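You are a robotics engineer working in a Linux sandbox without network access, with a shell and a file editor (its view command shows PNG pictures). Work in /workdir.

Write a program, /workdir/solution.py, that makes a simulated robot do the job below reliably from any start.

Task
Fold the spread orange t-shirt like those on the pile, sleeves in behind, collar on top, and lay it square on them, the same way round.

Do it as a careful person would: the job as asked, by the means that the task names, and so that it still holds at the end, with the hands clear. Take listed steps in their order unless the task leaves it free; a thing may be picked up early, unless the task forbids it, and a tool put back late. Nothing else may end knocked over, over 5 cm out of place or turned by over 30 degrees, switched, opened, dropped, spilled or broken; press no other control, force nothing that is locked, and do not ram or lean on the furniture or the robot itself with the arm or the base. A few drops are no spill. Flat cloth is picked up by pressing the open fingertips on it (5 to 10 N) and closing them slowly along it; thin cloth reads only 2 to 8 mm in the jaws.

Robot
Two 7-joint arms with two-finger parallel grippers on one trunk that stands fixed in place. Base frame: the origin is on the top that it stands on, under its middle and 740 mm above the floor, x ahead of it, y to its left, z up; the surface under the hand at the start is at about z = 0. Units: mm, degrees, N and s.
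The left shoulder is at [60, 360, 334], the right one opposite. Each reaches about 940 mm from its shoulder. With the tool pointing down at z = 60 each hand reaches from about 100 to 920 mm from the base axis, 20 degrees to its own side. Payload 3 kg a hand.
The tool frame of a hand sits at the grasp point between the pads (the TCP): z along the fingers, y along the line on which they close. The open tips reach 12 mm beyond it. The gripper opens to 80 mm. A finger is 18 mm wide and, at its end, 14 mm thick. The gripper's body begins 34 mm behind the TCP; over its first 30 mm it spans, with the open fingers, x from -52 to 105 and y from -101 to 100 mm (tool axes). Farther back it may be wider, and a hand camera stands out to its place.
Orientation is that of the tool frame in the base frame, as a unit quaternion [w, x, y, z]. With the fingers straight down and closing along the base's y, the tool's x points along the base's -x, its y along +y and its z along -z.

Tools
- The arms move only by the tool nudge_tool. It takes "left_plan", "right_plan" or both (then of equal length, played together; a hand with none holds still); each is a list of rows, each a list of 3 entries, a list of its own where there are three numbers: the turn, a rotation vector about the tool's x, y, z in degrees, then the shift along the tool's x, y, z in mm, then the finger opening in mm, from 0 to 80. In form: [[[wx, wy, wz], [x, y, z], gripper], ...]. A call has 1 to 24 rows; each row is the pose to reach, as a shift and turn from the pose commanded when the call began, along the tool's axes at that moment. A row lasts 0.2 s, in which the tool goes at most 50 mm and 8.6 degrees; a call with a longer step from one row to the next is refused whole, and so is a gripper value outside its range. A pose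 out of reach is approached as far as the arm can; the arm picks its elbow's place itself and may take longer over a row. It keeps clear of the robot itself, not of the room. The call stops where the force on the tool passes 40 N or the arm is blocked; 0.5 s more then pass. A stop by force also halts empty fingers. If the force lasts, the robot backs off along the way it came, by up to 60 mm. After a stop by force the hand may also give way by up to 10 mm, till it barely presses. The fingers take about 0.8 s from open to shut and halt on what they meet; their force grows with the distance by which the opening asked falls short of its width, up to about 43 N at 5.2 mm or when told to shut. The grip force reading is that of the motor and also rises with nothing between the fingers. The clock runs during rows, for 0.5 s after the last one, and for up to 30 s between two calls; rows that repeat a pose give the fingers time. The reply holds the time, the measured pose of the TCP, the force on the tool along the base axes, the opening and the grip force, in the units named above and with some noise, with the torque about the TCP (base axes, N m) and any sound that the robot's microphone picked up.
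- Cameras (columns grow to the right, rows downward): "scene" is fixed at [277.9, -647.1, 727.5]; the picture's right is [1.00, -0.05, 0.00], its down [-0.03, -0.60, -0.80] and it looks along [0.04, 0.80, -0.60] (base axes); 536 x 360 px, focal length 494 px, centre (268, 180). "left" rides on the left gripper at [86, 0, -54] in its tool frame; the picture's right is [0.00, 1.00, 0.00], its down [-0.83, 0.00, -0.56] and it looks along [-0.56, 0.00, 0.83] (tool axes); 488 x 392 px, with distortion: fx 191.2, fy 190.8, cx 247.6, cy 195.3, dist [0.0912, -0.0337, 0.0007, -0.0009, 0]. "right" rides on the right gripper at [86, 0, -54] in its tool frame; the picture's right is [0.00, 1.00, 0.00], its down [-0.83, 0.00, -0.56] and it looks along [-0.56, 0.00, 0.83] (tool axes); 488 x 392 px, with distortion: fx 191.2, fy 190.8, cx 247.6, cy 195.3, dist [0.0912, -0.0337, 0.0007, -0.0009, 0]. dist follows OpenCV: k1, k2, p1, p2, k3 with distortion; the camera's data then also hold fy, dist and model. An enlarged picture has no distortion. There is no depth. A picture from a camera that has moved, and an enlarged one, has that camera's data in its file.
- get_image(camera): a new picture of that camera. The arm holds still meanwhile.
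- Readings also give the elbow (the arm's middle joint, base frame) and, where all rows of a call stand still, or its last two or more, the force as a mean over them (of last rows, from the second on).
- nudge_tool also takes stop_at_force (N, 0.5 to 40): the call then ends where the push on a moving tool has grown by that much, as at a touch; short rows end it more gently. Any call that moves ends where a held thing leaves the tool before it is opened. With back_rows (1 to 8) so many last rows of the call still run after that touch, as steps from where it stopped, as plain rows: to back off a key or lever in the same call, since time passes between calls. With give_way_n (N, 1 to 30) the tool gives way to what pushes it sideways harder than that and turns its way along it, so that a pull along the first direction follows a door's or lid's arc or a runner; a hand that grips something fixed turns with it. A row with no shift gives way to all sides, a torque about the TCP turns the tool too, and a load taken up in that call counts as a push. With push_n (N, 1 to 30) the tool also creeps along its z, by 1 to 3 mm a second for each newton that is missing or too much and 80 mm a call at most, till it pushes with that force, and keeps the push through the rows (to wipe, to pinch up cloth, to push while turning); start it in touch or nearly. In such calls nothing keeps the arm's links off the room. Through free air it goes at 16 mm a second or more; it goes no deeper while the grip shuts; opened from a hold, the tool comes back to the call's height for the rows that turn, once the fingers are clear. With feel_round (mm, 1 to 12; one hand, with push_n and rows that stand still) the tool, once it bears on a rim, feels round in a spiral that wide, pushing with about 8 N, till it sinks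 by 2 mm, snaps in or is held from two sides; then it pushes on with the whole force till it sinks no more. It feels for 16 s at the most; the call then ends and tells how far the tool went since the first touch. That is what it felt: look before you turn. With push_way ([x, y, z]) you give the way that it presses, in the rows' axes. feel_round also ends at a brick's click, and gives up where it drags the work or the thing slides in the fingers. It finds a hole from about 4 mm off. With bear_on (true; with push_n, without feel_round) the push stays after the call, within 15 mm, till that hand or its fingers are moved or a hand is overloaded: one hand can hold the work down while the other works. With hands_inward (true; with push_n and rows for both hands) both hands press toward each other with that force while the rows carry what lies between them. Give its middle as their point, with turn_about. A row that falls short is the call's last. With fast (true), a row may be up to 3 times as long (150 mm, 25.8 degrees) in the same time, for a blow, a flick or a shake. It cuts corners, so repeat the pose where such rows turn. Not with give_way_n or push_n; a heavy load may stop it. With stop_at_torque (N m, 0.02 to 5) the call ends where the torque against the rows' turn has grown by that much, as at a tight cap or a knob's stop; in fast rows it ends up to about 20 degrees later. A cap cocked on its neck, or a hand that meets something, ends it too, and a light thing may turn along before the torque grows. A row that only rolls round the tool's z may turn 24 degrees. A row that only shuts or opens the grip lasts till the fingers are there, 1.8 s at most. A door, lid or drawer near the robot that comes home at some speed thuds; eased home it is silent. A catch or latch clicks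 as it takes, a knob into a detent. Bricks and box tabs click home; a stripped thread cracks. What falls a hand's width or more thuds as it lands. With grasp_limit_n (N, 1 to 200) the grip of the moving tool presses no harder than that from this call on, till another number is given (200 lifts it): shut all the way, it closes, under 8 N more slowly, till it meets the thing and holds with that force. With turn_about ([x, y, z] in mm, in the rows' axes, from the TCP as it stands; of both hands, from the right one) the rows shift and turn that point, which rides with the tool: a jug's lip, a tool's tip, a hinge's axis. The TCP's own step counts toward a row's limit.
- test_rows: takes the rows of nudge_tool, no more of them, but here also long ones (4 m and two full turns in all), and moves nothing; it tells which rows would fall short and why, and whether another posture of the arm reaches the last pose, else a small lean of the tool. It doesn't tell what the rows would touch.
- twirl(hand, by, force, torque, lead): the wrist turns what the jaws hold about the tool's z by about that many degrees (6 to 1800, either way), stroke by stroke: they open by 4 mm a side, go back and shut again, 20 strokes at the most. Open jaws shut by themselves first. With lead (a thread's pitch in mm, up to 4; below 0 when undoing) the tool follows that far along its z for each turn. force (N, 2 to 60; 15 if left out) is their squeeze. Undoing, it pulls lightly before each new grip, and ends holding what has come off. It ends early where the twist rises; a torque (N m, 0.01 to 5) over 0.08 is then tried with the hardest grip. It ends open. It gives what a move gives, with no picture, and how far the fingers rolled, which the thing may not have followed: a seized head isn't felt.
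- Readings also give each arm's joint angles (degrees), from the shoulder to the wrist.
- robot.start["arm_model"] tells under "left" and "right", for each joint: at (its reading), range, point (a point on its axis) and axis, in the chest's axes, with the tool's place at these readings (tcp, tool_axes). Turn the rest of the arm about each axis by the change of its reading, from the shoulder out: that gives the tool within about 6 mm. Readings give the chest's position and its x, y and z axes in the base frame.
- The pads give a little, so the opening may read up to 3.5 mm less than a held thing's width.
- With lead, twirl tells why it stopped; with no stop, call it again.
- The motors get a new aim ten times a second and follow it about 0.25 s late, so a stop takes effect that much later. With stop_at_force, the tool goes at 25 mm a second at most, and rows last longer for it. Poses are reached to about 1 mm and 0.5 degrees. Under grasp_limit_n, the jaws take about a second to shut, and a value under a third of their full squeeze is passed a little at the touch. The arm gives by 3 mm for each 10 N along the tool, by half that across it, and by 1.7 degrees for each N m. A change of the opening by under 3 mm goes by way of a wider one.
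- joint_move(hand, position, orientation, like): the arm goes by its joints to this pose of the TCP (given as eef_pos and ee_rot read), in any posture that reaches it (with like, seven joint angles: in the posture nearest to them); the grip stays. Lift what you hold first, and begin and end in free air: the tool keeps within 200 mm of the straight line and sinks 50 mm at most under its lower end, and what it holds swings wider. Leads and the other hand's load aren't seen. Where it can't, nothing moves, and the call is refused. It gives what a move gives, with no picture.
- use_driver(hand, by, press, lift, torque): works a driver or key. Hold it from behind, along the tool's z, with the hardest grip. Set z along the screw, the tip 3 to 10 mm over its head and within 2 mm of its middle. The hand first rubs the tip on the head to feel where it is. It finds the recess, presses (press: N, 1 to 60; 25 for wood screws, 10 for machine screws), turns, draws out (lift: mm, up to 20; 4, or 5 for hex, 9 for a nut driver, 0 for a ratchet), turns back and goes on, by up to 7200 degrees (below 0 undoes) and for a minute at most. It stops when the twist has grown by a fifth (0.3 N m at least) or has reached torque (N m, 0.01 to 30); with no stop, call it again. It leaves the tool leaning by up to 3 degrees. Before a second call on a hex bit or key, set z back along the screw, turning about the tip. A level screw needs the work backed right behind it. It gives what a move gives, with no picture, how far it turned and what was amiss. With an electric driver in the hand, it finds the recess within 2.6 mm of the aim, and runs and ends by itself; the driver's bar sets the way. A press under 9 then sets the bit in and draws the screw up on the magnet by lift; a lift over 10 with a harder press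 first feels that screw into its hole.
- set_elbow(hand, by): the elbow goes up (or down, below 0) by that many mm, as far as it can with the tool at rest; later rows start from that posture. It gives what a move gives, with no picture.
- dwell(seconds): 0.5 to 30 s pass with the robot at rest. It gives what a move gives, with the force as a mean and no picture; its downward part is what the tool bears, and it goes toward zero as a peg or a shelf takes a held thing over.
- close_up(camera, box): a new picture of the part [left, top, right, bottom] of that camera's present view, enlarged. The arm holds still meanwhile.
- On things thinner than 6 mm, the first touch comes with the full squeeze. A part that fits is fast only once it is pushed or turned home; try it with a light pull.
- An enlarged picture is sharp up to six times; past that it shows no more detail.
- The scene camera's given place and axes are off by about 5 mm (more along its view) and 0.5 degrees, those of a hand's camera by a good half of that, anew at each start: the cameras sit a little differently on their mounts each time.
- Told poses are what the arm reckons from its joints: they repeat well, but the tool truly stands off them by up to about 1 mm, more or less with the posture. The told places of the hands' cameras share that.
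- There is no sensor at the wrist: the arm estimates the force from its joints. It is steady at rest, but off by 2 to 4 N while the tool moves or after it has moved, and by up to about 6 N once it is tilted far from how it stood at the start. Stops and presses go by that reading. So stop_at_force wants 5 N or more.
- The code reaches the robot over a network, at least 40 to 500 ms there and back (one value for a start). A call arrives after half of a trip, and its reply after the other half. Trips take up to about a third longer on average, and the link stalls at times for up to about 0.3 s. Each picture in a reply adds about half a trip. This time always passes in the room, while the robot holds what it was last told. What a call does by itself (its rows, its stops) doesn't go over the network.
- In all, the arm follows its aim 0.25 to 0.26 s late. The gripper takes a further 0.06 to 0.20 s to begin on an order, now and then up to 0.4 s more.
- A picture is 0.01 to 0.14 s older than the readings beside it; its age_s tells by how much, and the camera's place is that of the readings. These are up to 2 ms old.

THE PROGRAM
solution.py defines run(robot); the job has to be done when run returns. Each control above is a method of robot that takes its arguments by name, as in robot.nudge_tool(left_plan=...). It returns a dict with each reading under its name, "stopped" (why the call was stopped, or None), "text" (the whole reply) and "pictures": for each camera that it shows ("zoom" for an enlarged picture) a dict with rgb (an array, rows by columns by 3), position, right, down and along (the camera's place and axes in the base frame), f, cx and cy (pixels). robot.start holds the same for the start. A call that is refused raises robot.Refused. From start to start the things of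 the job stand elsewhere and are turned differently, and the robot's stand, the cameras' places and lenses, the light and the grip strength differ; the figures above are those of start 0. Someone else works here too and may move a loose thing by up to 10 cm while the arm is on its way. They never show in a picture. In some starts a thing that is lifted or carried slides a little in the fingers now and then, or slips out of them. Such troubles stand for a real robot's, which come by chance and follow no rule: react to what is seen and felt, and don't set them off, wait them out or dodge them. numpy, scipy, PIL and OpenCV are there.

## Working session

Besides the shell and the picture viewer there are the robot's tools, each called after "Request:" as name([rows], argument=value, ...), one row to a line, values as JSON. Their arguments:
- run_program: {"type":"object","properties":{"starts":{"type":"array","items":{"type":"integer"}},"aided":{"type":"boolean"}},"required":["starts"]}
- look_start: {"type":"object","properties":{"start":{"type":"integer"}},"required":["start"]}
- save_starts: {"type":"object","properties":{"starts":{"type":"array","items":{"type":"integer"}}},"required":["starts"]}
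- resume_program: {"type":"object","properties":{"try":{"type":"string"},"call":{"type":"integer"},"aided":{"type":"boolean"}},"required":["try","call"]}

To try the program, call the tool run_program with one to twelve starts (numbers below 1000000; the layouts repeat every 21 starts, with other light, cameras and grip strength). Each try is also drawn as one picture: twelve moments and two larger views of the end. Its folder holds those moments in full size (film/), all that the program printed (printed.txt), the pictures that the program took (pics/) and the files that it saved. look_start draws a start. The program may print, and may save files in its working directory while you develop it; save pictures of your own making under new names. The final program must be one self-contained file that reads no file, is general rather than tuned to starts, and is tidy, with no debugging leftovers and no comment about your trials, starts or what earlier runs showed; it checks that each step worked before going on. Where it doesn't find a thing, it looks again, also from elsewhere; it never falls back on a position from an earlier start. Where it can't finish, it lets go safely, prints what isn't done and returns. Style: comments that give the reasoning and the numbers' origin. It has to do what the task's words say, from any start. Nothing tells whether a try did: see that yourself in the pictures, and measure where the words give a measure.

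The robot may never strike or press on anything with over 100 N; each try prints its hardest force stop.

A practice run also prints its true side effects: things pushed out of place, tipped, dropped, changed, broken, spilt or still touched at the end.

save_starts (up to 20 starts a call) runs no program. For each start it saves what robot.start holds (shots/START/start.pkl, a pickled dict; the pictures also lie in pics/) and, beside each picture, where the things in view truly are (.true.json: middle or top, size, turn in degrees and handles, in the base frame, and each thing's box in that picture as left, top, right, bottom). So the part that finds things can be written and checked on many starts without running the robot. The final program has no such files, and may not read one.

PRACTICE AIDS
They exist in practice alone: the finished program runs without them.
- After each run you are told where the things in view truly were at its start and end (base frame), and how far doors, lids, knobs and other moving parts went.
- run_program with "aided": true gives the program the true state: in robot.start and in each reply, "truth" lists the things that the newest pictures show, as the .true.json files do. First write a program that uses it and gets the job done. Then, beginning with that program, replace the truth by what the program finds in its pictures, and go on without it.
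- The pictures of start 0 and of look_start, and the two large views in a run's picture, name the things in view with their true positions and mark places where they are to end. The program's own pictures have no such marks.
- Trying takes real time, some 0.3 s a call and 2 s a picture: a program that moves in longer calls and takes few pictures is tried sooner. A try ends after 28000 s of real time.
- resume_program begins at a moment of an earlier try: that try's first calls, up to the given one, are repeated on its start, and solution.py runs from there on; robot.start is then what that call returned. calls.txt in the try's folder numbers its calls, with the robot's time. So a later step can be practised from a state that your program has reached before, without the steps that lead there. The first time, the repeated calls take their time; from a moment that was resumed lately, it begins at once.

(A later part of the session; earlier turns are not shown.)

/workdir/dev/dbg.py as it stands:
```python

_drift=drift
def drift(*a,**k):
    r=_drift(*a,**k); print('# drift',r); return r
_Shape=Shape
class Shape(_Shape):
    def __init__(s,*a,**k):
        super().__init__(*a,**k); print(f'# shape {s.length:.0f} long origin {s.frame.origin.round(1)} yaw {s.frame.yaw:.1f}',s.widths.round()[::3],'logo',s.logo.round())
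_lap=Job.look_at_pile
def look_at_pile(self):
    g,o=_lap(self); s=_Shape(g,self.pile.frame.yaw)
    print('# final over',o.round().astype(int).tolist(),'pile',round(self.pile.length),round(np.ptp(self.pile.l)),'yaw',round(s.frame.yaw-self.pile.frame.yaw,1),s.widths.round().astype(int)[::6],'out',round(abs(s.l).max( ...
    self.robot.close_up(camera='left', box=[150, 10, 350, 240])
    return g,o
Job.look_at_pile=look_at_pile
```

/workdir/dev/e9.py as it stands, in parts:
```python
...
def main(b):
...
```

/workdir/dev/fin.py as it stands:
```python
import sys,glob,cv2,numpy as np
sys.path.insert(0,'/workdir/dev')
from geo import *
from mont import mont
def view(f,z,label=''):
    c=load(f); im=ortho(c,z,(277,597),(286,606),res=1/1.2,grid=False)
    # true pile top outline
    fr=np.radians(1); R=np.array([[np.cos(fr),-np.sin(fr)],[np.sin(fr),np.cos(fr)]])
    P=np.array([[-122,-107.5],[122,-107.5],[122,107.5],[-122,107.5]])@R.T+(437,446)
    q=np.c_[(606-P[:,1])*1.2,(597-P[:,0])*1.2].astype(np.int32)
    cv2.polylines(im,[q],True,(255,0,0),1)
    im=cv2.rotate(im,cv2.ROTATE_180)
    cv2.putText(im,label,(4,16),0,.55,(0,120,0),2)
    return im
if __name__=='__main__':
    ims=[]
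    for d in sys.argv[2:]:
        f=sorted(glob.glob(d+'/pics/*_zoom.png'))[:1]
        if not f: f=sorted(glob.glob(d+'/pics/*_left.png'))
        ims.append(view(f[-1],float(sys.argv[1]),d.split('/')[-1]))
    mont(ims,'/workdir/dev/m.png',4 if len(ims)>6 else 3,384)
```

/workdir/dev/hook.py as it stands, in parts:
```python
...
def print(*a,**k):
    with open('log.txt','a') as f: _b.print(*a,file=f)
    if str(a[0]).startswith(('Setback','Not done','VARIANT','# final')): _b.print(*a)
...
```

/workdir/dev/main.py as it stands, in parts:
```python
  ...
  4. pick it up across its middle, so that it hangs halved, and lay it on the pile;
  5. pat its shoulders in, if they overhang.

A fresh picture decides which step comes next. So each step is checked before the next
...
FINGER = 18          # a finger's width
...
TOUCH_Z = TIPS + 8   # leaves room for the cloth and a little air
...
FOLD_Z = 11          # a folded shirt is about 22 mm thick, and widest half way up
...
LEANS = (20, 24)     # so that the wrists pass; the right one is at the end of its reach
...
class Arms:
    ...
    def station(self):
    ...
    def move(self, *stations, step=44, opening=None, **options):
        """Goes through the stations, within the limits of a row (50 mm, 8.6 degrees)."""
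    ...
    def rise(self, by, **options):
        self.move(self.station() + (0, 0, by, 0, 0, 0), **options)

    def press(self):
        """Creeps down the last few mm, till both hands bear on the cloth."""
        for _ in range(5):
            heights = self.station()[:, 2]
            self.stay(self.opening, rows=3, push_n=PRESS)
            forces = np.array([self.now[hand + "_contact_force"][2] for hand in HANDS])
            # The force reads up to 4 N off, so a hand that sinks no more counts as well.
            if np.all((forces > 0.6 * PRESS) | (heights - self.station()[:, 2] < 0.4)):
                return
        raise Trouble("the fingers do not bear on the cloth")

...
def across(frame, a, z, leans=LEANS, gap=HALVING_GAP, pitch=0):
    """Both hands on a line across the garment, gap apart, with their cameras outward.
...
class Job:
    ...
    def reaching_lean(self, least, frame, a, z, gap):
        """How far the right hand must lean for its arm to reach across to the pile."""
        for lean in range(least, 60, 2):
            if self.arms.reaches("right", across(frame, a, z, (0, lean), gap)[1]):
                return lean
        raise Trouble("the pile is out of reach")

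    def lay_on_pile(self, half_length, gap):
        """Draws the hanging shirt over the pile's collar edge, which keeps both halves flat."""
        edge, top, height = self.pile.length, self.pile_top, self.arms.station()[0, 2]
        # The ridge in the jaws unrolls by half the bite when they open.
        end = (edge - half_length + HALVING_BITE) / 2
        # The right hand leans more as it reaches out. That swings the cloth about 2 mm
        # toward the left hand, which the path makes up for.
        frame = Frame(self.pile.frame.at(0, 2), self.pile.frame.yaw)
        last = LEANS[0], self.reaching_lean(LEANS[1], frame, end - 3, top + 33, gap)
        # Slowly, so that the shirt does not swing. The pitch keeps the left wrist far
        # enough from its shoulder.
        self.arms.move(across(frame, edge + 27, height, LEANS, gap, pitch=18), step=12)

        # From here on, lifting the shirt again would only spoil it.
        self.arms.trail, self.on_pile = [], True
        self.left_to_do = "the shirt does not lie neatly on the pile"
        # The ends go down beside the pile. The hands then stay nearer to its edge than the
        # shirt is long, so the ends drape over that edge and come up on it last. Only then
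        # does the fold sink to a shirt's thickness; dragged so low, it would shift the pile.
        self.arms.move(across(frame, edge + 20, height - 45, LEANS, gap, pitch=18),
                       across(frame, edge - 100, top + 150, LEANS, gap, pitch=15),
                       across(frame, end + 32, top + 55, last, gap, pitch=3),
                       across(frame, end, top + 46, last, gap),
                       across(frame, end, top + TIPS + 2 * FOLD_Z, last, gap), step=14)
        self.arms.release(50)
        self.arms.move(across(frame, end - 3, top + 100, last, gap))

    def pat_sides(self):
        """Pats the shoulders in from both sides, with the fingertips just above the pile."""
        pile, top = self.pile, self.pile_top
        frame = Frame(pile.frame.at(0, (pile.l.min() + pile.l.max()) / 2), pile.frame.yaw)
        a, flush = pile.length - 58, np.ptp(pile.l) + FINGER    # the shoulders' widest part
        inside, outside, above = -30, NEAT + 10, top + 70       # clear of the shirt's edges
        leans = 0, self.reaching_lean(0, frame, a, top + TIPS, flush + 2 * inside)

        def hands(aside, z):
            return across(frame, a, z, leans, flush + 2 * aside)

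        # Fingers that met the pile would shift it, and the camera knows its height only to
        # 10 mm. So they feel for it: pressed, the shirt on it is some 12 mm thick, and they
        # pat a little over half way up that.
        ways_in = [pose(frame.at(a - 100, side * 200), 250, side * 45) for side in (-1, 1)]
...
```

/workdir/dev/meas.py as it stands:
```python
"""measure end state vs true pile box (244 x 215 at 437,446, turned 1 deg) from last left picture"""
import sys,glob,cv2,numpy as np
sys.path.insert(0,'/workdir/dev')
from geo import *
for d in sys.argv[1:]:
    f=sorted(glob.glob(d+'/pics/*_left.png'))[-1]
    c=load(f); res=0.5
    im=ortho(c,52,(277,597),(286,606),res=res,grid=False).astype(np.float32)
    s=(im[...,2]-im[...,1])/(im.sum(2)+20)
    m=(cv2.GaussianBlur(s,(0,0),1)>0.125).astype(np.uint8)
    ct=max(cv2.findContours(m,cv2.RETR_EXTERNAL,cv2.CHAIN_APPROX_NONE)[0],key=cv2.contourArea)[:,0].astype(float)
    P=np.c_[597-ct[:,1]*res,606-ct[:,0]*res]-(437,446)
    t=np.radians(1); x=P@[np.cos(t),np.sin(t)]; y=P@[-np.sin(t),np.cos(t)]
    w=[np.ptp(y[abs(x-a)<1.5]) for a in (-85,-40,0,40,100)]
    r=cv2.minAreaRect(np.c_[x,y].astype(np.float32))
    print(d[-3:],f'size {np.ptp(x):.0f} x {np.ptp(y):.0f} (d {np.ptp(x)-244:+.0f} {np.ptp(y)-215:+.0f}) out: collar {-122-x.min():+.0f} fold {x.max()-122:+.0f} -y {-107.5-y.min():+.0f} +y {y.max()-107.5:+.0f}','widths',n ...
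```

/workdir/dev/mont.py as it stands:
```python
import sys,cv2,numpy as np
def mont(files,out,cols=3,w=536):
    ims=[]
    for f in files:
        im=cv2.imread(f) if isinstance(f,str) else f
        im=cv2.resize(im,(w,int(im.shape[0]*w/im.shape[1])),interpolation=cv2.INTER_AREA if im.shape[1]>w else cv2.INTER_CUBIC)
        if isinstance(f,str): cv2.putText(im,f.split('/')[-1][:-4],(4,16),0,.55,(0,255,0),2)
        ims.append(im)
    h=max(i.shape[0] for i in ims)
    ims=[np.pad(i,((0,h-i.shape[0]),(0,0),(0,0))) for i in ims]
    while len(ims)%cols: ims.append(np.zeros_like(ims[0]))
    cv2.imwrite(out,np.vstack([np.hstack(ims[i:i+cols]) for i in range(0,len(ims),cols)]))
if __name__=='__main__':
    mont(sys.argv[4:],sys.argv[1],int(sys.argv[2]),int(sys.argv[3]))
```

View /workdir/dev/m.png

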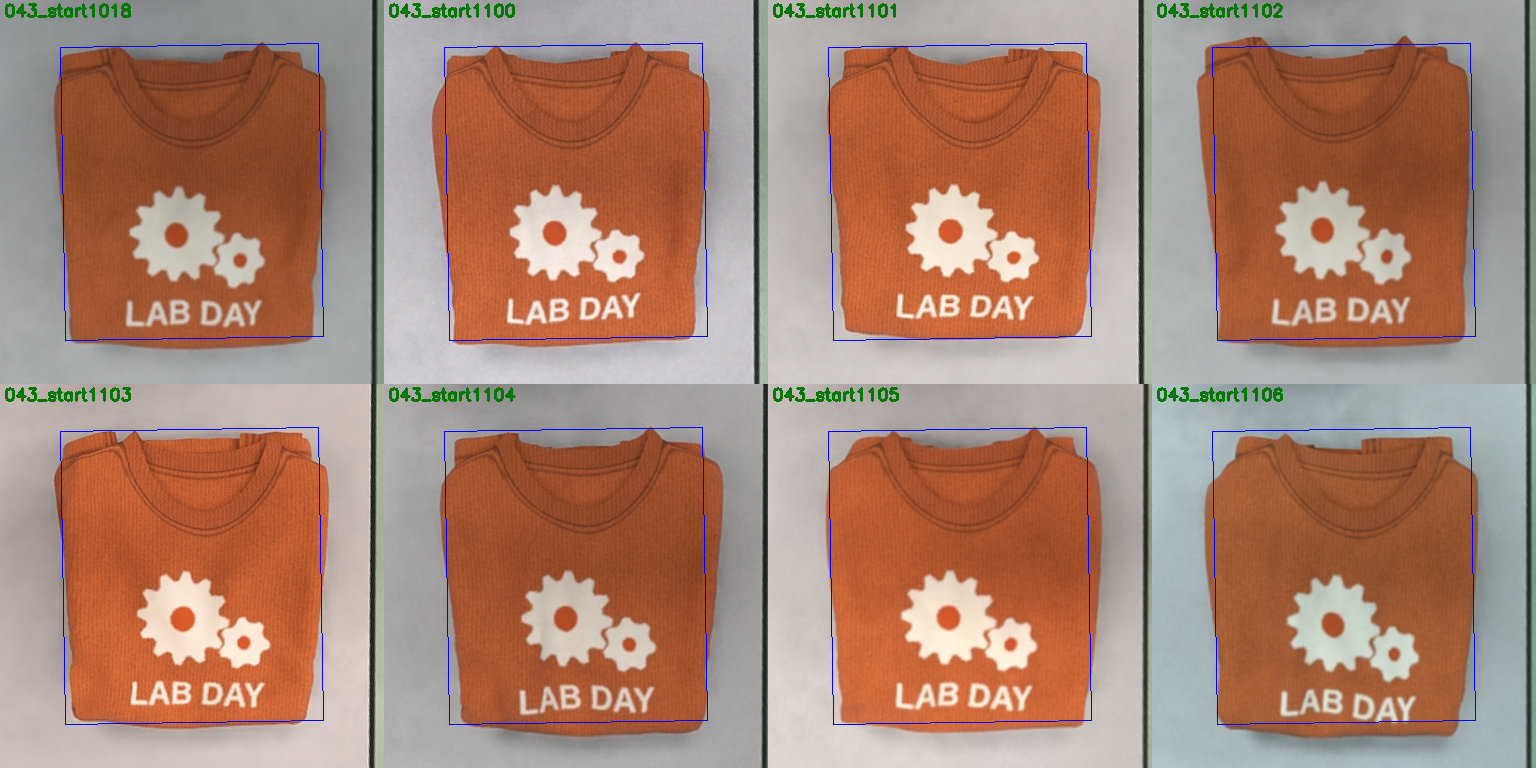

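```bash
cd /workdir && python3 - <<'E'
s=open('dev/final_v5.py').read()
def rep(old,new):
    global s
    assert s.count(old)==1,old
    s=s.replace(old,new)
rep("  5. pat its shoulders in, if they overhang.\n","  5. press its fold flat, and pat its shoulders in if they overhang.\n")
rep("""        for _ in range(5):
            heights = self.station()[:, 2]""","""        for _ in range(10):    # 20 mm at the slowest creep, twice what a height is off by
            heights = self.station()[:, 2]""")
rep("""        self.arms.move(across(frame, end - 3, top + 100, last, gap))

""","""        self.arms.move(across(frame, end - 3, top + 100, last, gap))
        self.press_fold(frame, end - 8)    # the fold's round end is highest just beyond the pinch

    def press_fold(self, frame, a):
        \"\"\"Presses down the fold's corners, where the side folds bulge as they are bent.

        The fingers go straight down and up: a stroke would drag the top layer along.
        \"\"\"
        top, gap = self.pile_top, np.ptp(self.pile.l) - 2.5 * FINGER    # well inside the sides
        leans = 0, self.reaching_lean(LEANS[1], frame, a, top, gap)
        self.arms.move(across(frame, a, top + 70, leans, gap), opening=20)
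        self.arms.move(across(frame, a, top + TOUCH_Z + FOLD_Z, leans, gap), step=20)
        self.arms.press()
        self.arms.rise(70, step=20)

""")
open('dev/main.py','w').write(s)
dbg='''
_pf=Job.press_fold
def press_fold(self,frame,a):
    def tell(tag):
        t=[t for t in self.robot.get_image(camera='left')['truth'] if 'own_corners' in t][0]
        print('VARIANT',tag,t['centre'],t['top_z'],np.array(t['corners']).astype(int).tolist())
    tell('laid'); _pf(self,frame,a); tell('pressed')
Job.press_fold=press_fold
'''
open('solution.py','w').write(s+open('dev/hook.py').read()+open('dev/dbg.py').read()+dbg)
E
awk 'length>100' dev/main.py; python3 -m pyflakes dev/main.py 2>&1 | head
```

```text
python3.13: No module named pyflakes
```

Request:
run_program(starts=[1102,1104,1107,1108,1109,1110,1111,1112], aided=true)

```text
start 1102: the program ran to its end; ended at 191 s after 105 calls; force stops 0; side effects: none; picture: runs/044_start1102/film.png
truly, at the start (base frame, mm): spread orange t-shirt middle [343.0, -13.0, 2.0], its own corners (two of the hem, then the upper outer ends) [[75.0, 157.0, 2.0], [93.0, -207.0, 3.0], [483.0, -280.0, 3.0], [456.0, 268.0, 3.0]], the middle of its top edge [567.0, -2.0, 2.0], 100% lying open; folded orange t-shirt middle [437.0, 446.0, 31.0], turned 91.0 degrees; folded orange t-shirt middle [440.0, 442.0, 10.0], turned 89.0 degrees
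truly, at the end (base frame, mm): spread orange t-shirt middle [449.0, 446.0, 52.0], its own corners (two of the hem, then the upper outer ends) [[314.0, 378.0, 56.0], [322.0, 495.0, 52.0], [400.0, 413.0, 47.0], [413.0, 489.0, 60.0]], the middle of its top edge [336.0, 449.0, 48.0], 29% lying open
VARIANT laid [449.0, 446.0, 52.0] 77.0 [[326, 552, 41], [327, 334, 44], [552, 346, 65], [560, 544, 55]]
VARIANT pressed [449.0, 446.0, 52.0] 73.0 [[326, 552, 41], [327, 334, 43], [554, 347, 58], [562, 544, 50]]
# final over [[11, 9], [16, 12]] pile 234 209 yaw -2.1 [200 205 216 227 236] out 13 logo [-6. -6.] rim 36
# final over [[10, 9], [12, 8]] pile 234 209 yaw -2.0 [201 205 215 221 228] out 10 logo [-6. -6.] rim 36

start 1104: the program ran to its end; ended at 214 s after 112 calls; force stops 0; side effects: none; picture: runs/044_start1104/film.png
truly, at the start (base frame, mm): spread orange t-shirt middle [354.0, 7.0, 2.0], its own corners (two of the hem, then the upper outer ends) [[77.0, 162.0, 2.0], [114.0, -201.0, 3.0], [508.0, -253.0, 3.0], [452.0, 293.0, 3.0]], the middle of its top edge [577.0, 30.0, 2.0], 100% lying open; folded orange t-shirt middle [437.0, 446.0, 31.0], turned 91.0 degrees; folded orange t-shirt middle [440.0, 442.0, 10.0], turned 89.0 degrees
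truly, at the end (base frame, mm): spread orange t-shirt middle [448.0, 446.0, 53.0], its own corners (two of the hem, then the upper outer ends) [[318.0, 384.0, 49.0], [326.0, 473.0, 52.0], [401.0, 415.0, 53.0], [409.0, 479.0, 55.0]], the middle of its top edge [332.0, 445.0, 54.0], 28% lying open; folded orange t-shirt middle [437.0, 446.0, 31.0], turned 91.0 degrees; folded orange t-shirt middle [440.0, 442.0, 10.0], turned 89.0 degrees
Setback: the shirt seems to have been moved.
VARIANT laid [448.0, 445.0, 54.0] 86.0 [[551, 547, 50], [324, 534, 47], [328, 340, 47], [552, 360, 69]]
VARIANT pressed [449.0, 445.0, 53.0] 72.0 [[552, 546, 42], [324, 535, 47], [328, 340, 47], [553, 349, 59]]
# final over [[12, 5], [8, 10]] pile 235 210 yaw 0.5 [198 206 218 227 226] out 5 logo [-3. -7.] rim 34
# final over [[11, 6], [6, 5]] pile 235 210 yaw 0.3 [200 208 219 219 218] out 1 logo [-2. -7.] rim 34

start 1107: the program ran to its end; ended at 193 s after 109 calls; force stops 0; side effects: none; picture: runs/044_start1107/film.png
truly, at the start (base frame, mm): spread orange t-shirt middle [304.0, -60.0, 2.0], its own corners (two of the hem, then the upper outer ends) [[38.0, 113.0, 2.0], [51.0, -251.0, 3.0], [441.0, -329.0, 3.0], [421.0, 219.0, 3.0]], the middle of its top edge [528.0, -51.0, 2.0], 100% lying open; folded orange t-shirt middle [437.0, 446.0, 31.0], turned 91.0 degrees; folded orange t-shirt middle [440.0, 442.0, 10.0], turned 89.0 degrees
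truly, at the end (base frame, mm): spread orange t-shirt middle [447.0, 445.0, 52.0], its own corners (two of the hem, then the upper outer ends) [[325.0, 371.0, 52.0], [318.0, 489.0, 54.0], [405.0, 437.0, 46.0], [407.0, 463.0, 56.0]], the middle of its top edge [331.0, 444.0, 48.0], 28% lying open; folded orange t-shirt middle [438.0, 446.0, 31.0], turned 91.0 degrees; folded orange t-shirt middle [441.0, 442.0, 10.0], turned 89.0 degrees
VARIANT laid [446.0, 445.0, 53.0] 80.0 [[549, 551, 56], [317, 542, 50], [328, 336, 38], [553, 358, 58]]
VARIANT pressed [447.0, 445.0, 53.0] 74.0 [[550, 552, 51], [317, 543, 50], [329, 336, 39], [553, 354, 59]]
# final over [[8, 13], [1, 16]] pile 235 210 yaw 4.3 [204 204 215 223 225] out 7 logo [ -0. -14.] rim 34
# final over [[8, 13], [1, 14]] pile 235 210 yaw 3.6 [206 206 216 218 221] out 5 logo [  0. -14.] rim 34

start 1108: the program ran to its end; ended at 154 s after 89 calls; force stops 0; side effects: none; picture: runs/044_start1108/film.png
truly, at the start (base frame, mm): spread orange t-shirt middle [375.0, -5.0, 2.0], its own corners (two of the hem, then the upper outer ends) [[94.0, 142.0, 2.0], [141.0, -219.0, 3.0], [536.0, -260.0, 3.0], [465.0, 284.0, 3.0]], the middle of its top edge [597.0, 24.0, 2.0], 100% lying open; folded orange t-shirt middle [437.0, 446.0, 31.0], turned 91.0 degrees; folded orange t-shirt middle [440.0, 442.0, 10.0], turned 89.0 degrees
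truly, at the end (base frame, mm): spread orange t-shirt middle [443.0, 446.0, 53.0], its own corners (two of the hem, then the upper outer ends) [[313.0, 407.0, 54.0], [320.0, 484.0, 51.0], [400.0, 435.0, 46.0], [408.0, 488.0, 55.0]], the middle of its top edge [326.0, 448.0, 56.0], 27% lying open; folded orange t-shirt middle [437.0, 446.0, 31.0], turned 91.0 degrees; folded orange t-shirt middle [440.0, 442.0, 10.0], turned 89.0 degrees
VARIANT laid [443.0, 446.0, 54.0] 78.0 [[343, 555, 51], [316, 353, 50], [539, 345, 57], [555, 543, 58]]
VARIANT pressed [443.0, 446.0, 53.0] 74.0 [[557, 544, 51], [342, 555, 51], [316, 353, 50], [541, 344, 53]]
# final over [[5, 12], [5, 6]] pile 235 210 yaw -0.3 [202 207 213 219 220] out 4 logo [ 4. -6.] rim 27

start 1109: the program ran to its end; ended at 179 s after 101 calls; force stops 0; side effects: none; picture: runs/044_start1109/film.png
truly, at the start (base frame, mm): spread orange t-shirt middle [340.0, -64.0, 2.0], its own corners (two of the hem, then the upper outer ends) [[94.0, 137.0, 2.0], [68.0, -227.0, 3.0], [447.0, -346.0, 3.0], [486.0, 201.0, 3.0]], the middle of its top edge [563.0, -80.0, 2.0], 100% lying open; folded orange t-shirt middle [437.0, 446.0, 31.0], turned 91.0 degrees; folded orange t-shirt middle [440.0, 442.0, 10.0], turned 89.0 degrees
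truly, at the end (base frame, mm): spread orange t-shirt middle [446.0, 446.0, 53.0], its own corners (two of the hem, then the upper outer ends) [[322.0, 395.0, 49.0], [313.0, 500.0, 51.0], [417.0, 411.0, 49.0], [402.0, 481.0, 58.0]], the middle of its top edge [333.0, 450.0, 48.0], 28% lying open
VARIANT laid [446.0, 445.0, 53.0] 78.0 [[546, 543, 61], [321, 547, 32], [328, 341, 48], [550, 349, 55]]
VARIANT pressed [446.0, 445.0, 53.0] 74.0 [[551, 543, 49], [321, 547, 32], [327, 341, 48], [552, 349, 49]]
# final over [[3, 7], [11, 12]] pile 235 210 yaw 0.0 [199 208 217 229 233] out 8 logo [-1. -9.] rim 27
# final over [[3, 8], [9, 9]] pile 235 210 yaw -0.4 [199 208 219 223 224] out 5 logo [-1. -9.] rim 27

start 1110: the program ran to its end; ended at 174 s after 90 calls; force stops 0; side effects: none; picture: runs/044_start1110/film.png
truly, at the start (base frame, mm): spread orange t-shirt middle [361.0, -11.0, 2.0], its own corners (two of the hem, then the upper outer ends) [[88.0, 150.0, 2.0], [116.0, -213.0, 3.0], [509.0, -275.0, 3.0], [466.0, 272.0, 2.0]], the middle of its top edge [584.0, 6.0, 2.0], 100% lying open; folded orange t-shirt middle [437.0, 446.0, 31.0], turned 91.0 degrees; folded orange t-shirt middle [440.0, 442.0, 10.0], turned 89.0 degrees
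truly, at the end (base frame, mm): spread orange t-shirt middle [444.0, 447.0, 54.0], its own corners (two of the hem, then the upper outer ends) [[316.0, 414.0, 52.0], [318.0, 483.0, 51.0], [398.0, 468.0, 47.0], [402.0, 484.0, 57.0]], the middle of its top edge [328.0, 451.0, 55.0], 27% lying open
VARIANT laid [444.0, 447.0, 55.0] 82.0 [[544, 540, 64], [320, 539, 37], [317, 357, 49], [542, 349, 72]]
VARIANT pressed [444.0, 447.0, 54.0] 75.0 [[550, 541, 55], [320, 539, 36], [318, 357, 49], [547, 350, 62]]
# final over [[4, 10], [5, 3]] pile 235 210 yaw 0.2 [198 201 210 217 217] out 5 logo [  1. -10.] rim 30

start 1111: the program ran to its end; ended at 203 s after 103 calls; force stops 0; side effects: none; picture: runs/044_start1111/film.png
truly, at the start (base frame, mm): spread orange t-shirt middle [320.0, -53.0, 2.0], its own corners (two of the hem, then the upper outer ends) [[87.0, 162.0, 2.0], [38.0, -200.0, 3.0], [409.0, -342.0, 2.0], [482.0, 202.0, 2.0]], the middle of its top edge [542.0, -83.0, 2.0], 100% lying open; folded orange t-shirt middle [437.0, 446.0, 31.0], turned 91.0 degrees; folded orange t-shirt middle [440.0, 442.0, 10.0], turned 89.0 degrees
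truly, at the end (base frame, mm): spread orange t-shirt middle [443.0, 448.0, 52.0], its own corners (two of the hem, then the upper outer ends) [[312.0, 358.0, 51.0], [318.0, 482.0, 53.0], [389.0, 455.0, 47.0], [403.0, 462.0, 58.0]], the middle of its top edge [331.0, 458.0, 54.0], 29% lying open; folded orange t-shirt middle [438.0, 447.0, 31.0], turned 91.0 degrees; folded orange t-shirt middle [441.0, 444.0, 10.0], turned 88.0 degrees
VARIANT laid [443.0, 447.0, 53.0] 80.0 [[548, 542, 72], [317, 540, 44], [325, 324, 37], [542, 350, 66]]
VARIANT pressed [443.0, 447.0, 53.0] 76.0 [[552, 543, 62], [317, 540, 44], [325, 324, 36], [544, 351, 61]]
# final over [[3, 9], [12, 14]] pile 234 209 yaw 1.7 [202 212 221 228 231] out 9 logo [-6. -9.] rim 24
# final over [[4, 9], [12, 9]] pile 234 209 yaw 1.2 [203 212 218 219 222] out 8 logo [ -6. -10.] rim 24

start 1112: the program ran to its end; ended at 187 s after 103 calls; force stops 0; side effects: none; picture: runs/044_start1112/film.png
truly, at the start (base frame, mm): spread orange t-shirt middle [309.0, -82.0, 2.0], its own corners (two of the hem, then the upper outer ends) [[78.0, 136.0, 2.0], [26.0, -225.0, 3.0], [395.0, -372.0, 2.0], [474.0, 171.0, 3.0]], the middle of its top edge [531.0, -115.0, 2.0], 100% lying open; folded orange t-shirt middle [437.0, 446.0, 31.0], turned 91.0 degrees; folded orange t-shirt middle [440.0, 442.0, 10.0], turned 89.0 degrees
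truly, at the end (base frame, mm): spread orange t-shirt middle [443.0, 444.0, 53.0], its own corners (two of the hem, then the upper outer ends) [[316.0, 385.0, 47.0], [326.0, 472.0, 50.0], [388.0, 456.0, 55.0], [394.0, 463.0, 63.0]], the middle of its top edge [328.0, 447.0, 53.0], 28% lying open
VARIANT laid [443.0, 444.0, 54.0] 81.0 [[546, 548, 49], [339, 555, 49], [320, 350, 52], [542, 348, 56]]
VARIANT pressed [443.0, 444.0, 54.0] 75.0 [[546, 547, 42], [339, 555, 49], [320, 350, 52], [543, 349, 50]]
# final over [[6, 10], [5, 12]] pile 235 210 yaw 1.0 [204 207 218 227 222] out 5 logo [ 5. -9.] rim 25
# final over [[6, 10], [3, 8]] pile 235 210 yaw 0.5 [205 207 217 218 214] out 2 logo [ 4. -9.] rim 25
```

```bash
cd /workdir && cp dev/final_v5.py solution.py; for f in runs/044_start*/log.txt; do echo $f; sed -n '/VARIANT laid/,/VARIANT pressed/p' $f | grep '^\[' | grep -v truth | sed -E 's/real=[0-9]+//' | cut -c1-190; grep truth $f | tail -1 | cut -c1-50; done; python3 dev/fin.py 52 runs/044_start*; python3 dev/meas.py runs/044_start*
```

```text
runs/044_start1102/log.txt
[82] rows=3  t=157.0   | [530, 529, 113] F2.4 w20.1 g0.1 J[-4, 15, -14, 138, 8, 28, -114] | [533, 365, 115] F0.7 w19.8 g0.1 J[46, 72, 19, 44, -1, 45, -41]
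[83] rows=3  t=158.2   | [531, 528, 75] F2.2 w20.1 g0.0 J[-6, 20, -12, 137, 11, 23, -116] | [532, 365, 74] F0.5 w19.8 g0.0 J[48, 79, 19, 36, -2, 45, -42]
[84] rows=3 P t=159.5   | [531, 528, 71] F2.2 w20.1 g0.1 J[-6, 21, -12, 137, 11, 23, -117] | [532, 367, 68] F1.1 w19.8 g0.5 J[49, 84, 19, 29, -2, 48, -42]
[85] rows=3 P t=160.5   | [531, 528, 68] F2.3 w20.1 g0.1 J[-6, 22, -12, 137, 11, 22, -117] | [531, 366, 67] F2.6 w19.8 g0.1 J[50, 87, 18, 23, -2, 51, -42] right hand out of reach, approached
[86] rows=3 P t=161.6   | [531, 528, 66] F1.9 w20.1 g0.0 J[-6, 22, -12, 137, 11, 22, -117] | [531, 366, 66] F4.9 w19.8 g0.1 J[51, 88, 18, 21, -2, 52, -42] right hand out of reach, approached
[87] rows=3 P t=162.8   | [531, 528, 64] F4.3 w20.1 g0.1 J[-7, 22, -11, 136, 11, 22, -117] | [531, 367, 65] F4.2 w19.8 g0.2 J[50, 87, 18, 24, -2, 50, -42]
[88] rows=4  t=164.2   | [530, 528, 132] F1.6 w20.1 g0.2 J[-5, 12, -14, 138, 6, 31, -113] | [530, 368, 131] F0.0 w19.8 g0.1 J[47, 71, 18, 43, -1, 47, -40]
[105]   truth left [449.0, 446.0, 52.0] 72.0 [[314
runs/044_start1104/log.txt
[91] rows=3  t=176.9   | [532, 529, 111] F-1.4 w19.5 g0.0 J[-8, 15, -11, 137, 6, 29, -114] | [532, 363, 112] F0.4 w19.9 g0.0 J[44, 72, 23, 45, -6, 44, -38]
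[92] rows=3  t=178.4   | [532, 528, 72] F-1.1 w19.5 g0.1 J[-8, 21, -10, 136, 8, 23, -115] | [533, 363, 72] F0.7 w19.9 g0.0 J[46, 79, 22, 39, -7, 44, -40]
[93] rows=3 P t=179.7   | [532, 528, 64] F2.4 w19.5 g0.0 J[-9, 22, -9, 136, 8, 22, -115] | [533, 365, 67] F1.9 w19.9 g0.6 J[47, 83, 22, 32, -7, 47, -40]
[94] rows=3 P t=181.0   | [533, 528, 62] F5.2 w19.5 g0.6 J[-9, 22, -9, 136, 8, 22, -115] | [533, 366, 65] F4.2 w20.2 g0.8 J[48, 85, 22, 27, -6, 48, -40]
[95] rows=3 P t=182.5   | [533, 528, 62] F6.5 w19.5 g0.1 J[-9, 22, -9, 136, 9, 22, -115] | [533, 366, 65] F6.0 w20.2 g0.4 J[48, 84, 22, 30, -7, 47, -40] right hand out of reach, approached a
[96] rows=4  t=184.1   | [532, 528, 128] F-0.4 w19.5 g0.1 J[-8, 13, -12, 137, 4, 30, -112] | [532, 367, 131] F-1.2 w19.9 g0.2 J[47, 72, 17, 42, 0, 47, -40]
[112]   truth left [448.0, 446.0, 53.0] 73.0 [[318
runs/044_start1107/log.txt
[86] rows=3  t=155.5   | [531, 530, 112] F2.3 w20.0 g0.1 J[-7, 15, -12, 138, 7, 28, -114] | [533, 366, 111] F-0.7 w19.8 g0.1 J[46, 72, 18, 46, 2, 42, -44]
[87] rows=2  t=156.6   | [532, 529, 72] F0.2 w20.0 g0.0 J[-9, 21, -10, 136, 9, 23, -115] | [534, 365, 74] F0.7 w19.8 g0.2 J[47, 77, 18, 42, 2, 41, -44]
[88] rows=3 P t=157.9   | [531, 530, 66] F3.3 w20.0 g0.0 J[-9, 22, -10, 136, 10, 23, -115] | [534, 367, 70] F1.9 w19.8 g0.2 J[48, 79, 18, 38, 2, 42, -44]
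[89] rows=3 P t=159.2   | [531, 530, 64] F4.5 w20.0 g0.0 J[-9, 22, -10, 136, 10, 22, -116] | [534, 369, 67] F1.1 w19.8 g0.1 J[48, 81, 18, 34, 1, 43, -44]
[90] rows=3 P t=160.5   | [531, 530, 64] F4.7 w20.0 g0.0 J[-9, 22, -10, 136, 10, 22, -116] | [534, 370, 66] F3.4 w19.8 g0.1 J[49, 83, 18, 32, 1, 44, -44]
[91] rows=3 P t=161.8   | [532, 530, 63] F5.8 w20.0 g0.1 J[-9, 22, -9, 136, 10, 22, -116] | [535, 370, 66] F3.5 w19.8 g0.2 J[50, 85, 18, 28, 1, 46, -44]
[92] rows=3 P t=163.2   | [532, 530, 63] F9.3 w20.0 g0.2 J[-9, 22, -9, 136, 10, 22, -116] | [535, 370, 65] F5.7 w19.8 g0.4 J[50, 86, 18, 26, 1, 47, -44]
[93] rows=4  t=164.7   | [531, 530, 130] F1.3 w20.0 g0.0 J[-8, 12, -12, 137, 5, 31, -112] | [534, 371, 131] F-2.0 w19.8 g0.0 J[47, 72, 19, 43, 0, 44, -42]
[109]   truth left [447.0, 445.0, 52.0] 75.0 [[325
runs/044_start1108/log.txt
[82] rows=3  t=145.1   | [530, 527, 104] F0.8 w19.5 g0.1 J[-20, 16, 0, 138, 0, 27, -109] | [532, 363, 105] F2.7 w19.5 g0.0 J[49, 72, 14, 44, 5, 44, -43]
[83] rows=2  t=146.9   | [530, 527, 65] F2.4 w19.5 g0.0 J[-20, 21, 0, 137, 0, 22, -109] | [531, 362, 66] F1.0 w19.5 g0.4 J[49, 78, 14, 40, 5, 42, -43]
[84] rows=3 P t=148.1   | [531, 528, 64] F4.4 w19.5 g0.1 J[-20, 22, 0, 137, -1, 22, -109] | [532, 365, 64] F5.3 w19.7 g0.3 J[50, 80, 14, 36, 5, 44, -43]
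[85] rows=4  t=149.5   | [529, 527, 132] F0.2 w19.5 g0.1 J[-21, 12, 1, 138, 0, 30, -109] | [530, 365, 130] F0.2 w19.5 g0.1 J[48, 69, 14, 46, 4, 44, -42]
[89]   truth left [443.0, 446.0, 53.0] 74.0 [[313.
runs/044_start1109/log.txt
[83] rows=3  t=151.1   | [532, 528, 105] F2.5 w20.3 g0.0 J[-15, 16, -4, 137, 2, 27, -111] | [533, 363, 104] F-0.5 w20.4 g0.1 J[48, 72, 14, 44, 4, 44, -42]
[84] rows=2  t=152.6   | [532, 528, 65] F4.7 w20.4 g0.0 J[-16, 22, -3, 136, 3, 22, -112] | [533, 363, 66] F2.2 w19.5 g0.1 J[49, 79, 15, 38, 4, 43, -43]
[85] rows=3 P t=153.8   | [532, 528, 65] F5.4 w20.3 g0.1 J[-16, 22, -3, 136, 3, 22, -112] | [533, 364, 65] F5.1 w19.6 g0.2 J[49, 80, 14, 35, 4, 45, -43]
[86] rows=4  t=155.2   | [532, 528, 133] F1.5 w20.3 g0.0 J[-15, 12, -4, 137, 1, 31, -110] | [533, 365, 132] F-1.3 w19.7 g0.2 J[48, 70, 15, 45, 4, 45, -42]
[101]   truth left [446.0, 446.0, 53.0] 72.0 [[322
runs/044_start1110/log.txt
[82] rows=3  t=161.4   | [531, 529, 107] F0.4 w20.5 g0.1 J[-14, 15, -6, 138, 4, 27, -112] | [532, 365, 106] F0.3 w19.8 g0.0 J[49, 72, 14, 44, 4, 44, -42]
[83] rows=2  t=162.6   | [531, 529, 69] F0.3 w20.5 g0.1 J[-14, 21, -5, 137, 5, 22, -113] | [532, 364, 68] F1.6 w19.8 g0.2 J[49, 79, 14, 37, 4, 44, -42]
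[84] rows=3 P t=164.0   | [531, 530, 63] F4.1 w20.5 g0.4 J[-14, 22, -5, 136, 5, 22, -113] | [532, 365, 66] F4.6 w19.8 g0.4 J[50, 81, 14, 34, 4, 46, -42]
[85] rows=3 P t=165.4   | [531, 530, 62] F5.5 w20.5 g0.1 J[-14, 22, -5, 136, 5, 22, -113] | [532, 366, 65] F4.6 w19.8 g0.2 J[50, 83, 14, 30, 3, 48, -42]
[86] rows=4  t=167.9   | [531, 529, 130] F0.7 w20.5 g0.0 J[-14, 12, -6, 138, 2, 30, -111] | [532, 366, 132] F0.3 w19.8 g0.1 J[48, 70, 14, 44, 4, 46, -41]
[90]   truth left [444.0, 447.0, 54.0] 75.0 [[316.
runs/044_start1111/log.txt
[86] rows=3  t=168.9   | [529, 528, 101] F1.4 w20.1 g0.0 J[-20, 16, 0, 138, 0, 26, -109] | [532, 366, 101] F1.1 w20.3 g0.0 J[46, 73, 19, 46, 0, 41, -43]
[87] rows=2  t=170.1   | [530, 529, 63] F4.0 w20.2 g0.2 J[-20, 22, 0, 137, -1, 22, -108] | [532, 365, 65] F4.4 w20.4 g0.6 J[47, 79, 19, 40, 0, 41, -44]
[88] rows=3 P t=171.5   | [531, 529, 63] F6.8 w20.3 g0.1 J[-20, 22, 0, 137, -1, 22, -108] | [533, 366, 64] F6.3 w20.4 g0.3 J[47, 79, 19, 39, 0, 41, -44]
[89] rows=4  t=173.3   | [530, 528, 131] F0.8 w20.1 g0.1 J[-20, 12, 1, 138, -1, 30, -108] | [532, 366, 129] F0.7 w20.3 g0.0 J[46, 70, 19, 48, 0, 42, -42]
[103]   truth left [443.0, 448.0, 52.0] 73.0 [[312
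runs/044_start1112/log.txt
[85] rows=3  t=156.1   | [532, 528, 102] F-0.3 w20.0 g0.1 J[-21, 16, 2, 137, 0, 27, -109] | [533, 363, 102] F0.3 w19.8 g0.0 J[45, 72, 20, 47, -1, 40, -42]
[86] rows=2  t=157.3   | [531, 530, 64] F3.1 w20.0 g0.1 J[-21, 22, 1, 137, -2, 21, -108] | [533, 364, 65] F4.4 w19.8 g0.1 J[46, 78, 20, 41, -1, 41, -42]
[87] rows=3 P t=158.6   | [532, 530, 63] F6.2 w20.0 g0.1 J[-21, 22, 1, 137, -2, 21, -108] | [532, 366, 65] F6.6 w19.8 g0.1 J[47, 79, 20, 40, -1, 41, -42]
[88] rows=4  t=160.1   | [531, 529, 131] F-1.1 w20.0 g0.0 J[-22, 12, 2, 138, -1, 30, -109] | [532, 365, 130] F0.9 w19.8 g0.0 J[45, 69, 20, 48, -1, 42, -41]
[103]   truth left [443.0, 444.0, 53.0] 74.0 [[316
102 size 258 x 234 (d +14 +19) out: collar +7 fold +7 -y +8 +y +11 widths [230 227 222 214 205] minrect [236. 252.] 86.0
104 size 254 x 224 (d +10 +9) out: collar -2 fold +12 -y -1 +y +10 widths [215 222 223 217 203] minrect [252. 225.] 0.9
107 size 259 x 228 (d +15 +13) out: collar +7 fold +9 -y +12 +y +1 widths [215 223 222 214 208] minrect [256. 227.] 3.0
108 size 252 x 220 (d +8 +5) out: collar +5 fold +3 -y +4 +y +1 widths [218 219 214 207 201] minrect [220. 249.] 88.0
109 size 244 x 227 (d -0 +12) out: collar +2 fold -2 -y +4 +y +8 widths [221 222 219 210 198] minrect [243. 226.] 1.3
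110 size 249 x 220 (d +5 +5) out: collar +3 fold +2 -y -1 +y +5 widths [218 218 213 205 199] minrect [219. 248.] 89.2
111 size 243 x 226 (d -1 +11) out: collar -0 fold -1 -y +8 +y +3 widths [215 219 217 211 200] minrect [226. 240.] 88.7
112 size 247 x 218 (d +3 +3) out: collar -1 fold +4 -y +4 +y -0 widths [210 217 217 210 203] minrect [246. 218.] 1.1
```

```bash
cd /workdir && grep -n -B9 -A12 Setback runs/044_start1104/log.txt | sed -E 's/real=[0-9]+//; s/J\[[^]]*\]//g' | cut -c1-200; grep -h drift runs/04[34]_start*/log.txt | tr '\n' ' ' | sed 's/# drift//g'
```

```text
66-[57]   truth right [421.0, -25.0, 6.0] 20.0 [[466.0, 235.0, 2.0], [389.0, 227.0, 1.0], [480.0, -154.0, 1.0], [365.0, -147.0, 5.0]] [424.0, -246.0, 2.0]
67-# shape 494 long origin [419.2 235.8] yaw -89.8 [207. 203. 201. 200. 200. 200. 201. 204. 204.] logo [330.   0.]
68-[58] rows=8  t=121.9   | [504, 448, 342] F-1.6 w79.8 g0.0  | [479, -260, 279] F0.6 w79.8 g0.1 
69-[59]   truth left [421.0, -25.0, 6.0] 20.0 [[466.0, 235.0, 2.0], [389.0, 227.0, 1.0], [480.0, -154.0, 1.0], [365.0, -147.0, 5.0]] [424.0, -246.0, 2.0]
70-# shape 234 long origin [555.4 447.7] yaw -179.6 [191. 196. 200. 203. 205. 206. 207. 207. 207.] logo [68.  8.]
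71-[60] rows=14  t=125.8   | [462, 291, 284] F-0.8 w75.6 g0.1  | [528, -33, 298] F2.1 w75.8 g0.1 
72-[61] rows=14  t=129.5   | [359, -19, 132] F-0.2 w75.6 g0.0  | [480, -18, 130] F1.3 w75.8 g0.2 
73-[62]   truth left [421.0, -25.0, 6.0] 20.0 [[466.0, 235.0, 2.0], [389.0, 227.0, 1.0], [480.0, -154.0, 1.0], [365.0, -147.0, 5.0]] [424.0, -246.0, 2.0]
74-# drift [14. 12.]
75:Setback: the shirt seems to have been moved.
76-[63] rows=1  t=130.8   | [359, -19, 132] F-1.1 w75.6 g0.1  | [480, -18, 130] F1.2 w75.8 g0.1 
77-[64] rows=13  t=134.1   | [411, 136, 209] F-1.5 w79.8 g0.2  | [442, -24, 340] F0.2 w79.8 g0.1 
78-[65] rows=12  t=137.2   | [460, 280, 281] F-1.3 w79.8 g0.1  | [405, -30, 532] F-0.2 w79.8 g0.1 
79-[66]   truth right [421.0, -25.0, 6.0] 20.0 [[466.0, 235.0, 2.0], [389.0, 227.0, 1.0], [480.0, -154.0, 1.0], [365.0, -147.0, 5.0]] [424.0, -246.0, 2.0]
80-# shape 495 long origin [419.1 236.7] yaw -89.8 [207. 203. 201. 200. 201. 201. 202. 205. 204.] logo [331.  -0.]
81-[67] rows=8  t=139.9   | [504, 447, 342] F-2.7 w79.8 g0.2  | [479, -259, 279] F1.0 w79.8 g0.1 
82-[68]   truth left [421.0, -25.0, 6.0] 20.0 [[466.0, 235.0, 2.0], [389.0, 227.0, 1.0], [480.0, -154.0, 1.0], [365.0, -147.0, 5.0]] [424.0, -246.0, 2.0]
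83-# shape 235 long origin [556.1 447.6] yaw -179.8 [191. 196. 199. 204. 205. 207. 208. 207. 207.] logo [68.  8.]
84-[69] rows=14  t=143.9   | [462, 291, 284] F-1.0 w75.6 g0.0  | [527, -32, 297] F0.8 w75.8 g0.1 
85-[70] rows=14  t=147.6   | [360, -19, 129] F-1.5 w75.6 g0.0  | [480, -18, 131] F0.2 w75.8 g0.0 
86-[71]   truth left [421.0, -25.0, 6.0] 20.0 [[466.0, 235.0, 2.0], [389.0, 227.0, 1.0], [480.0, -154.0, 1.0], [365.0, -147.0, 5.0]] [424.0, -246.0, 2.0]
87-# drift [14. 12.]
 [4. 2.]  [ 0. -2.]  [0. 2.]  [0. 0.]  [8. 8.]  [ 0. -2.]  [0. 0.]  [0. 0.]  [ 2. -2.]  [2. 0.]  [6. 4.]  [-2. -6.]  [0. 0.]  [-4.  2.]  [-2. -2.]  [0. 2.]  [0. 6.]  [ 0. -6.]  [4. 0.]  [-2. -6.]  [-2.  2.]  [-2.  0.]  [6. 4.]  [-4.  6.]  [0. 2.]  [-2.  2.]  [-2.  0.]  [2. 2.]  [12.  4.]  [ 2. -8.]  [4. 6.]  [2. 0.]  [0. 2.]  [2. 4.]  [12. 12.]  [ 4. -2.]  [2. 4.]  [ 0. -2.]  [-2.  2.]  [0. 0.]  [6. 8.]  [ 0. -2.]  [4. 2.]  [ 2. -4.]  [2. 0.]  [2. 0.]  [10.  6.]  [2. 2.]  [ 4. -2.]  [-2. -6.]  [-2.  0.]  [-2.  0.]  [4. 4.]  [-4.  6.]  [4. 6.]  [2. 0.]  [2. 6.]  [2. 2.]  [14. 12.]  [14. 12.]  [ 4. -4.]  [4. 0.]  [ 2. -4.]  [0. 0.]  [0. 0.]  [10.  2.]  [0. 0.]  [2. 0.]  [-2. -4.]  [0. 0.]  [0. 0.]  [6. 2.]  [-2. -6.]  [-2.  0.]  [-2.  0.]  [-2. -2.]  [0. 2.]  [0. 8.]  [ 0. -2.]  [4. 4.]  [ 4. -2.]  [4. 0.]  [6. 0.]  [12.  6.]  [ 0. -4.]  [ 2. -2.]  [0. 0.]  [ 0. -6.]  [ 4. -2.]  [4. 2.]  [-2. -8.]  [2. 2.]  [0. 0.]  [ 0. -2.]  [4. 0.]  [8. 4.]  [  0. -10.] 
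```

View /workdir/dev/m.png

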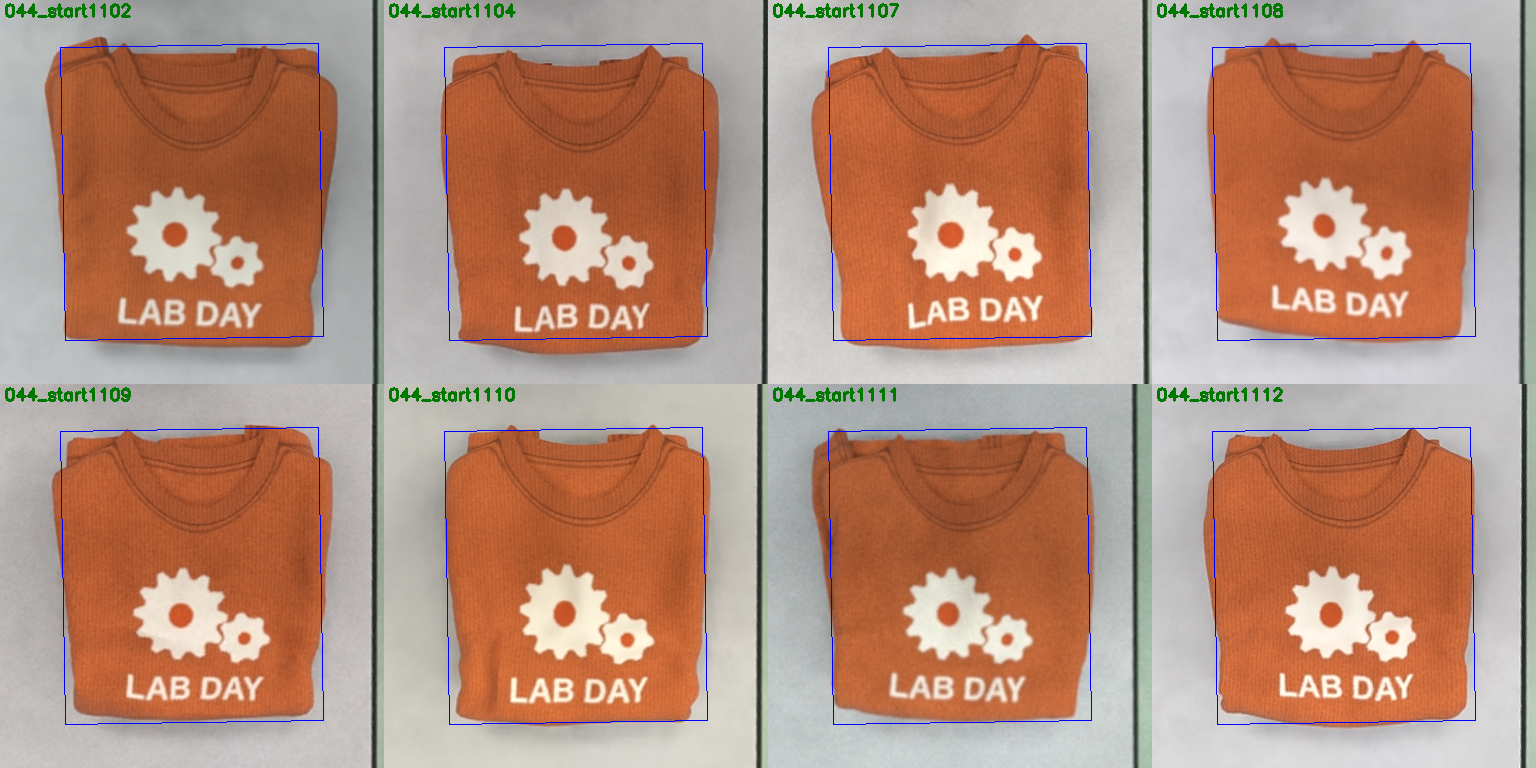

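```bash
cd /workdir && cp dev/main.py solution.py && diff dev/final_v5.py solution.py; python3 -c "import ast;ast.parse(open('solution.py').read())" && grep -n "open(\|truth\|VARIANT\|print(" solution.py
```

```text
11c11
<   5. pat its shoulders in, if they overhang.
---
>   5. press its fold flat, and pat its shoulders in if they overhang.
343c343
<         for _ in range(5):
---
>         for _ in range(10):    # 20 mm at the slowest creep, twice what a height is off by
606a607,619
>         self.press_fold(frame, end - 8)    # the fold's round end is highest just beyond the pinch
> 
>     def press_fold(self, frame, a):
>         """Presses down the fold's corners, where the side folds bulge as they are bent.
> 
>         The fingers go straight down and up: a stroke would drag the top layer along.
>         """
>         top, gap = self.pile_top, np.ptp(self.pile.l) - 2.5 * FINGER    # well inside the sides
>         leans = 0, self.reaching_lean(LEANS[1], frame, a, top, gap)
>         self.arms.move(across(frame, a, top + 70, leans, gap), opening=20)
>         self.arms.move(across(frame, a, top + TOUCH_Z + FOLD_Z, leans, gap), step=20)
>         self.arms.press()
>         self.arms.rise(70, step=20)
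728:                print(f"Setback: {trouble}.")
738:    print(f"Not done: {faults}." if faults else "The shirt lies folded on the pile.")
```

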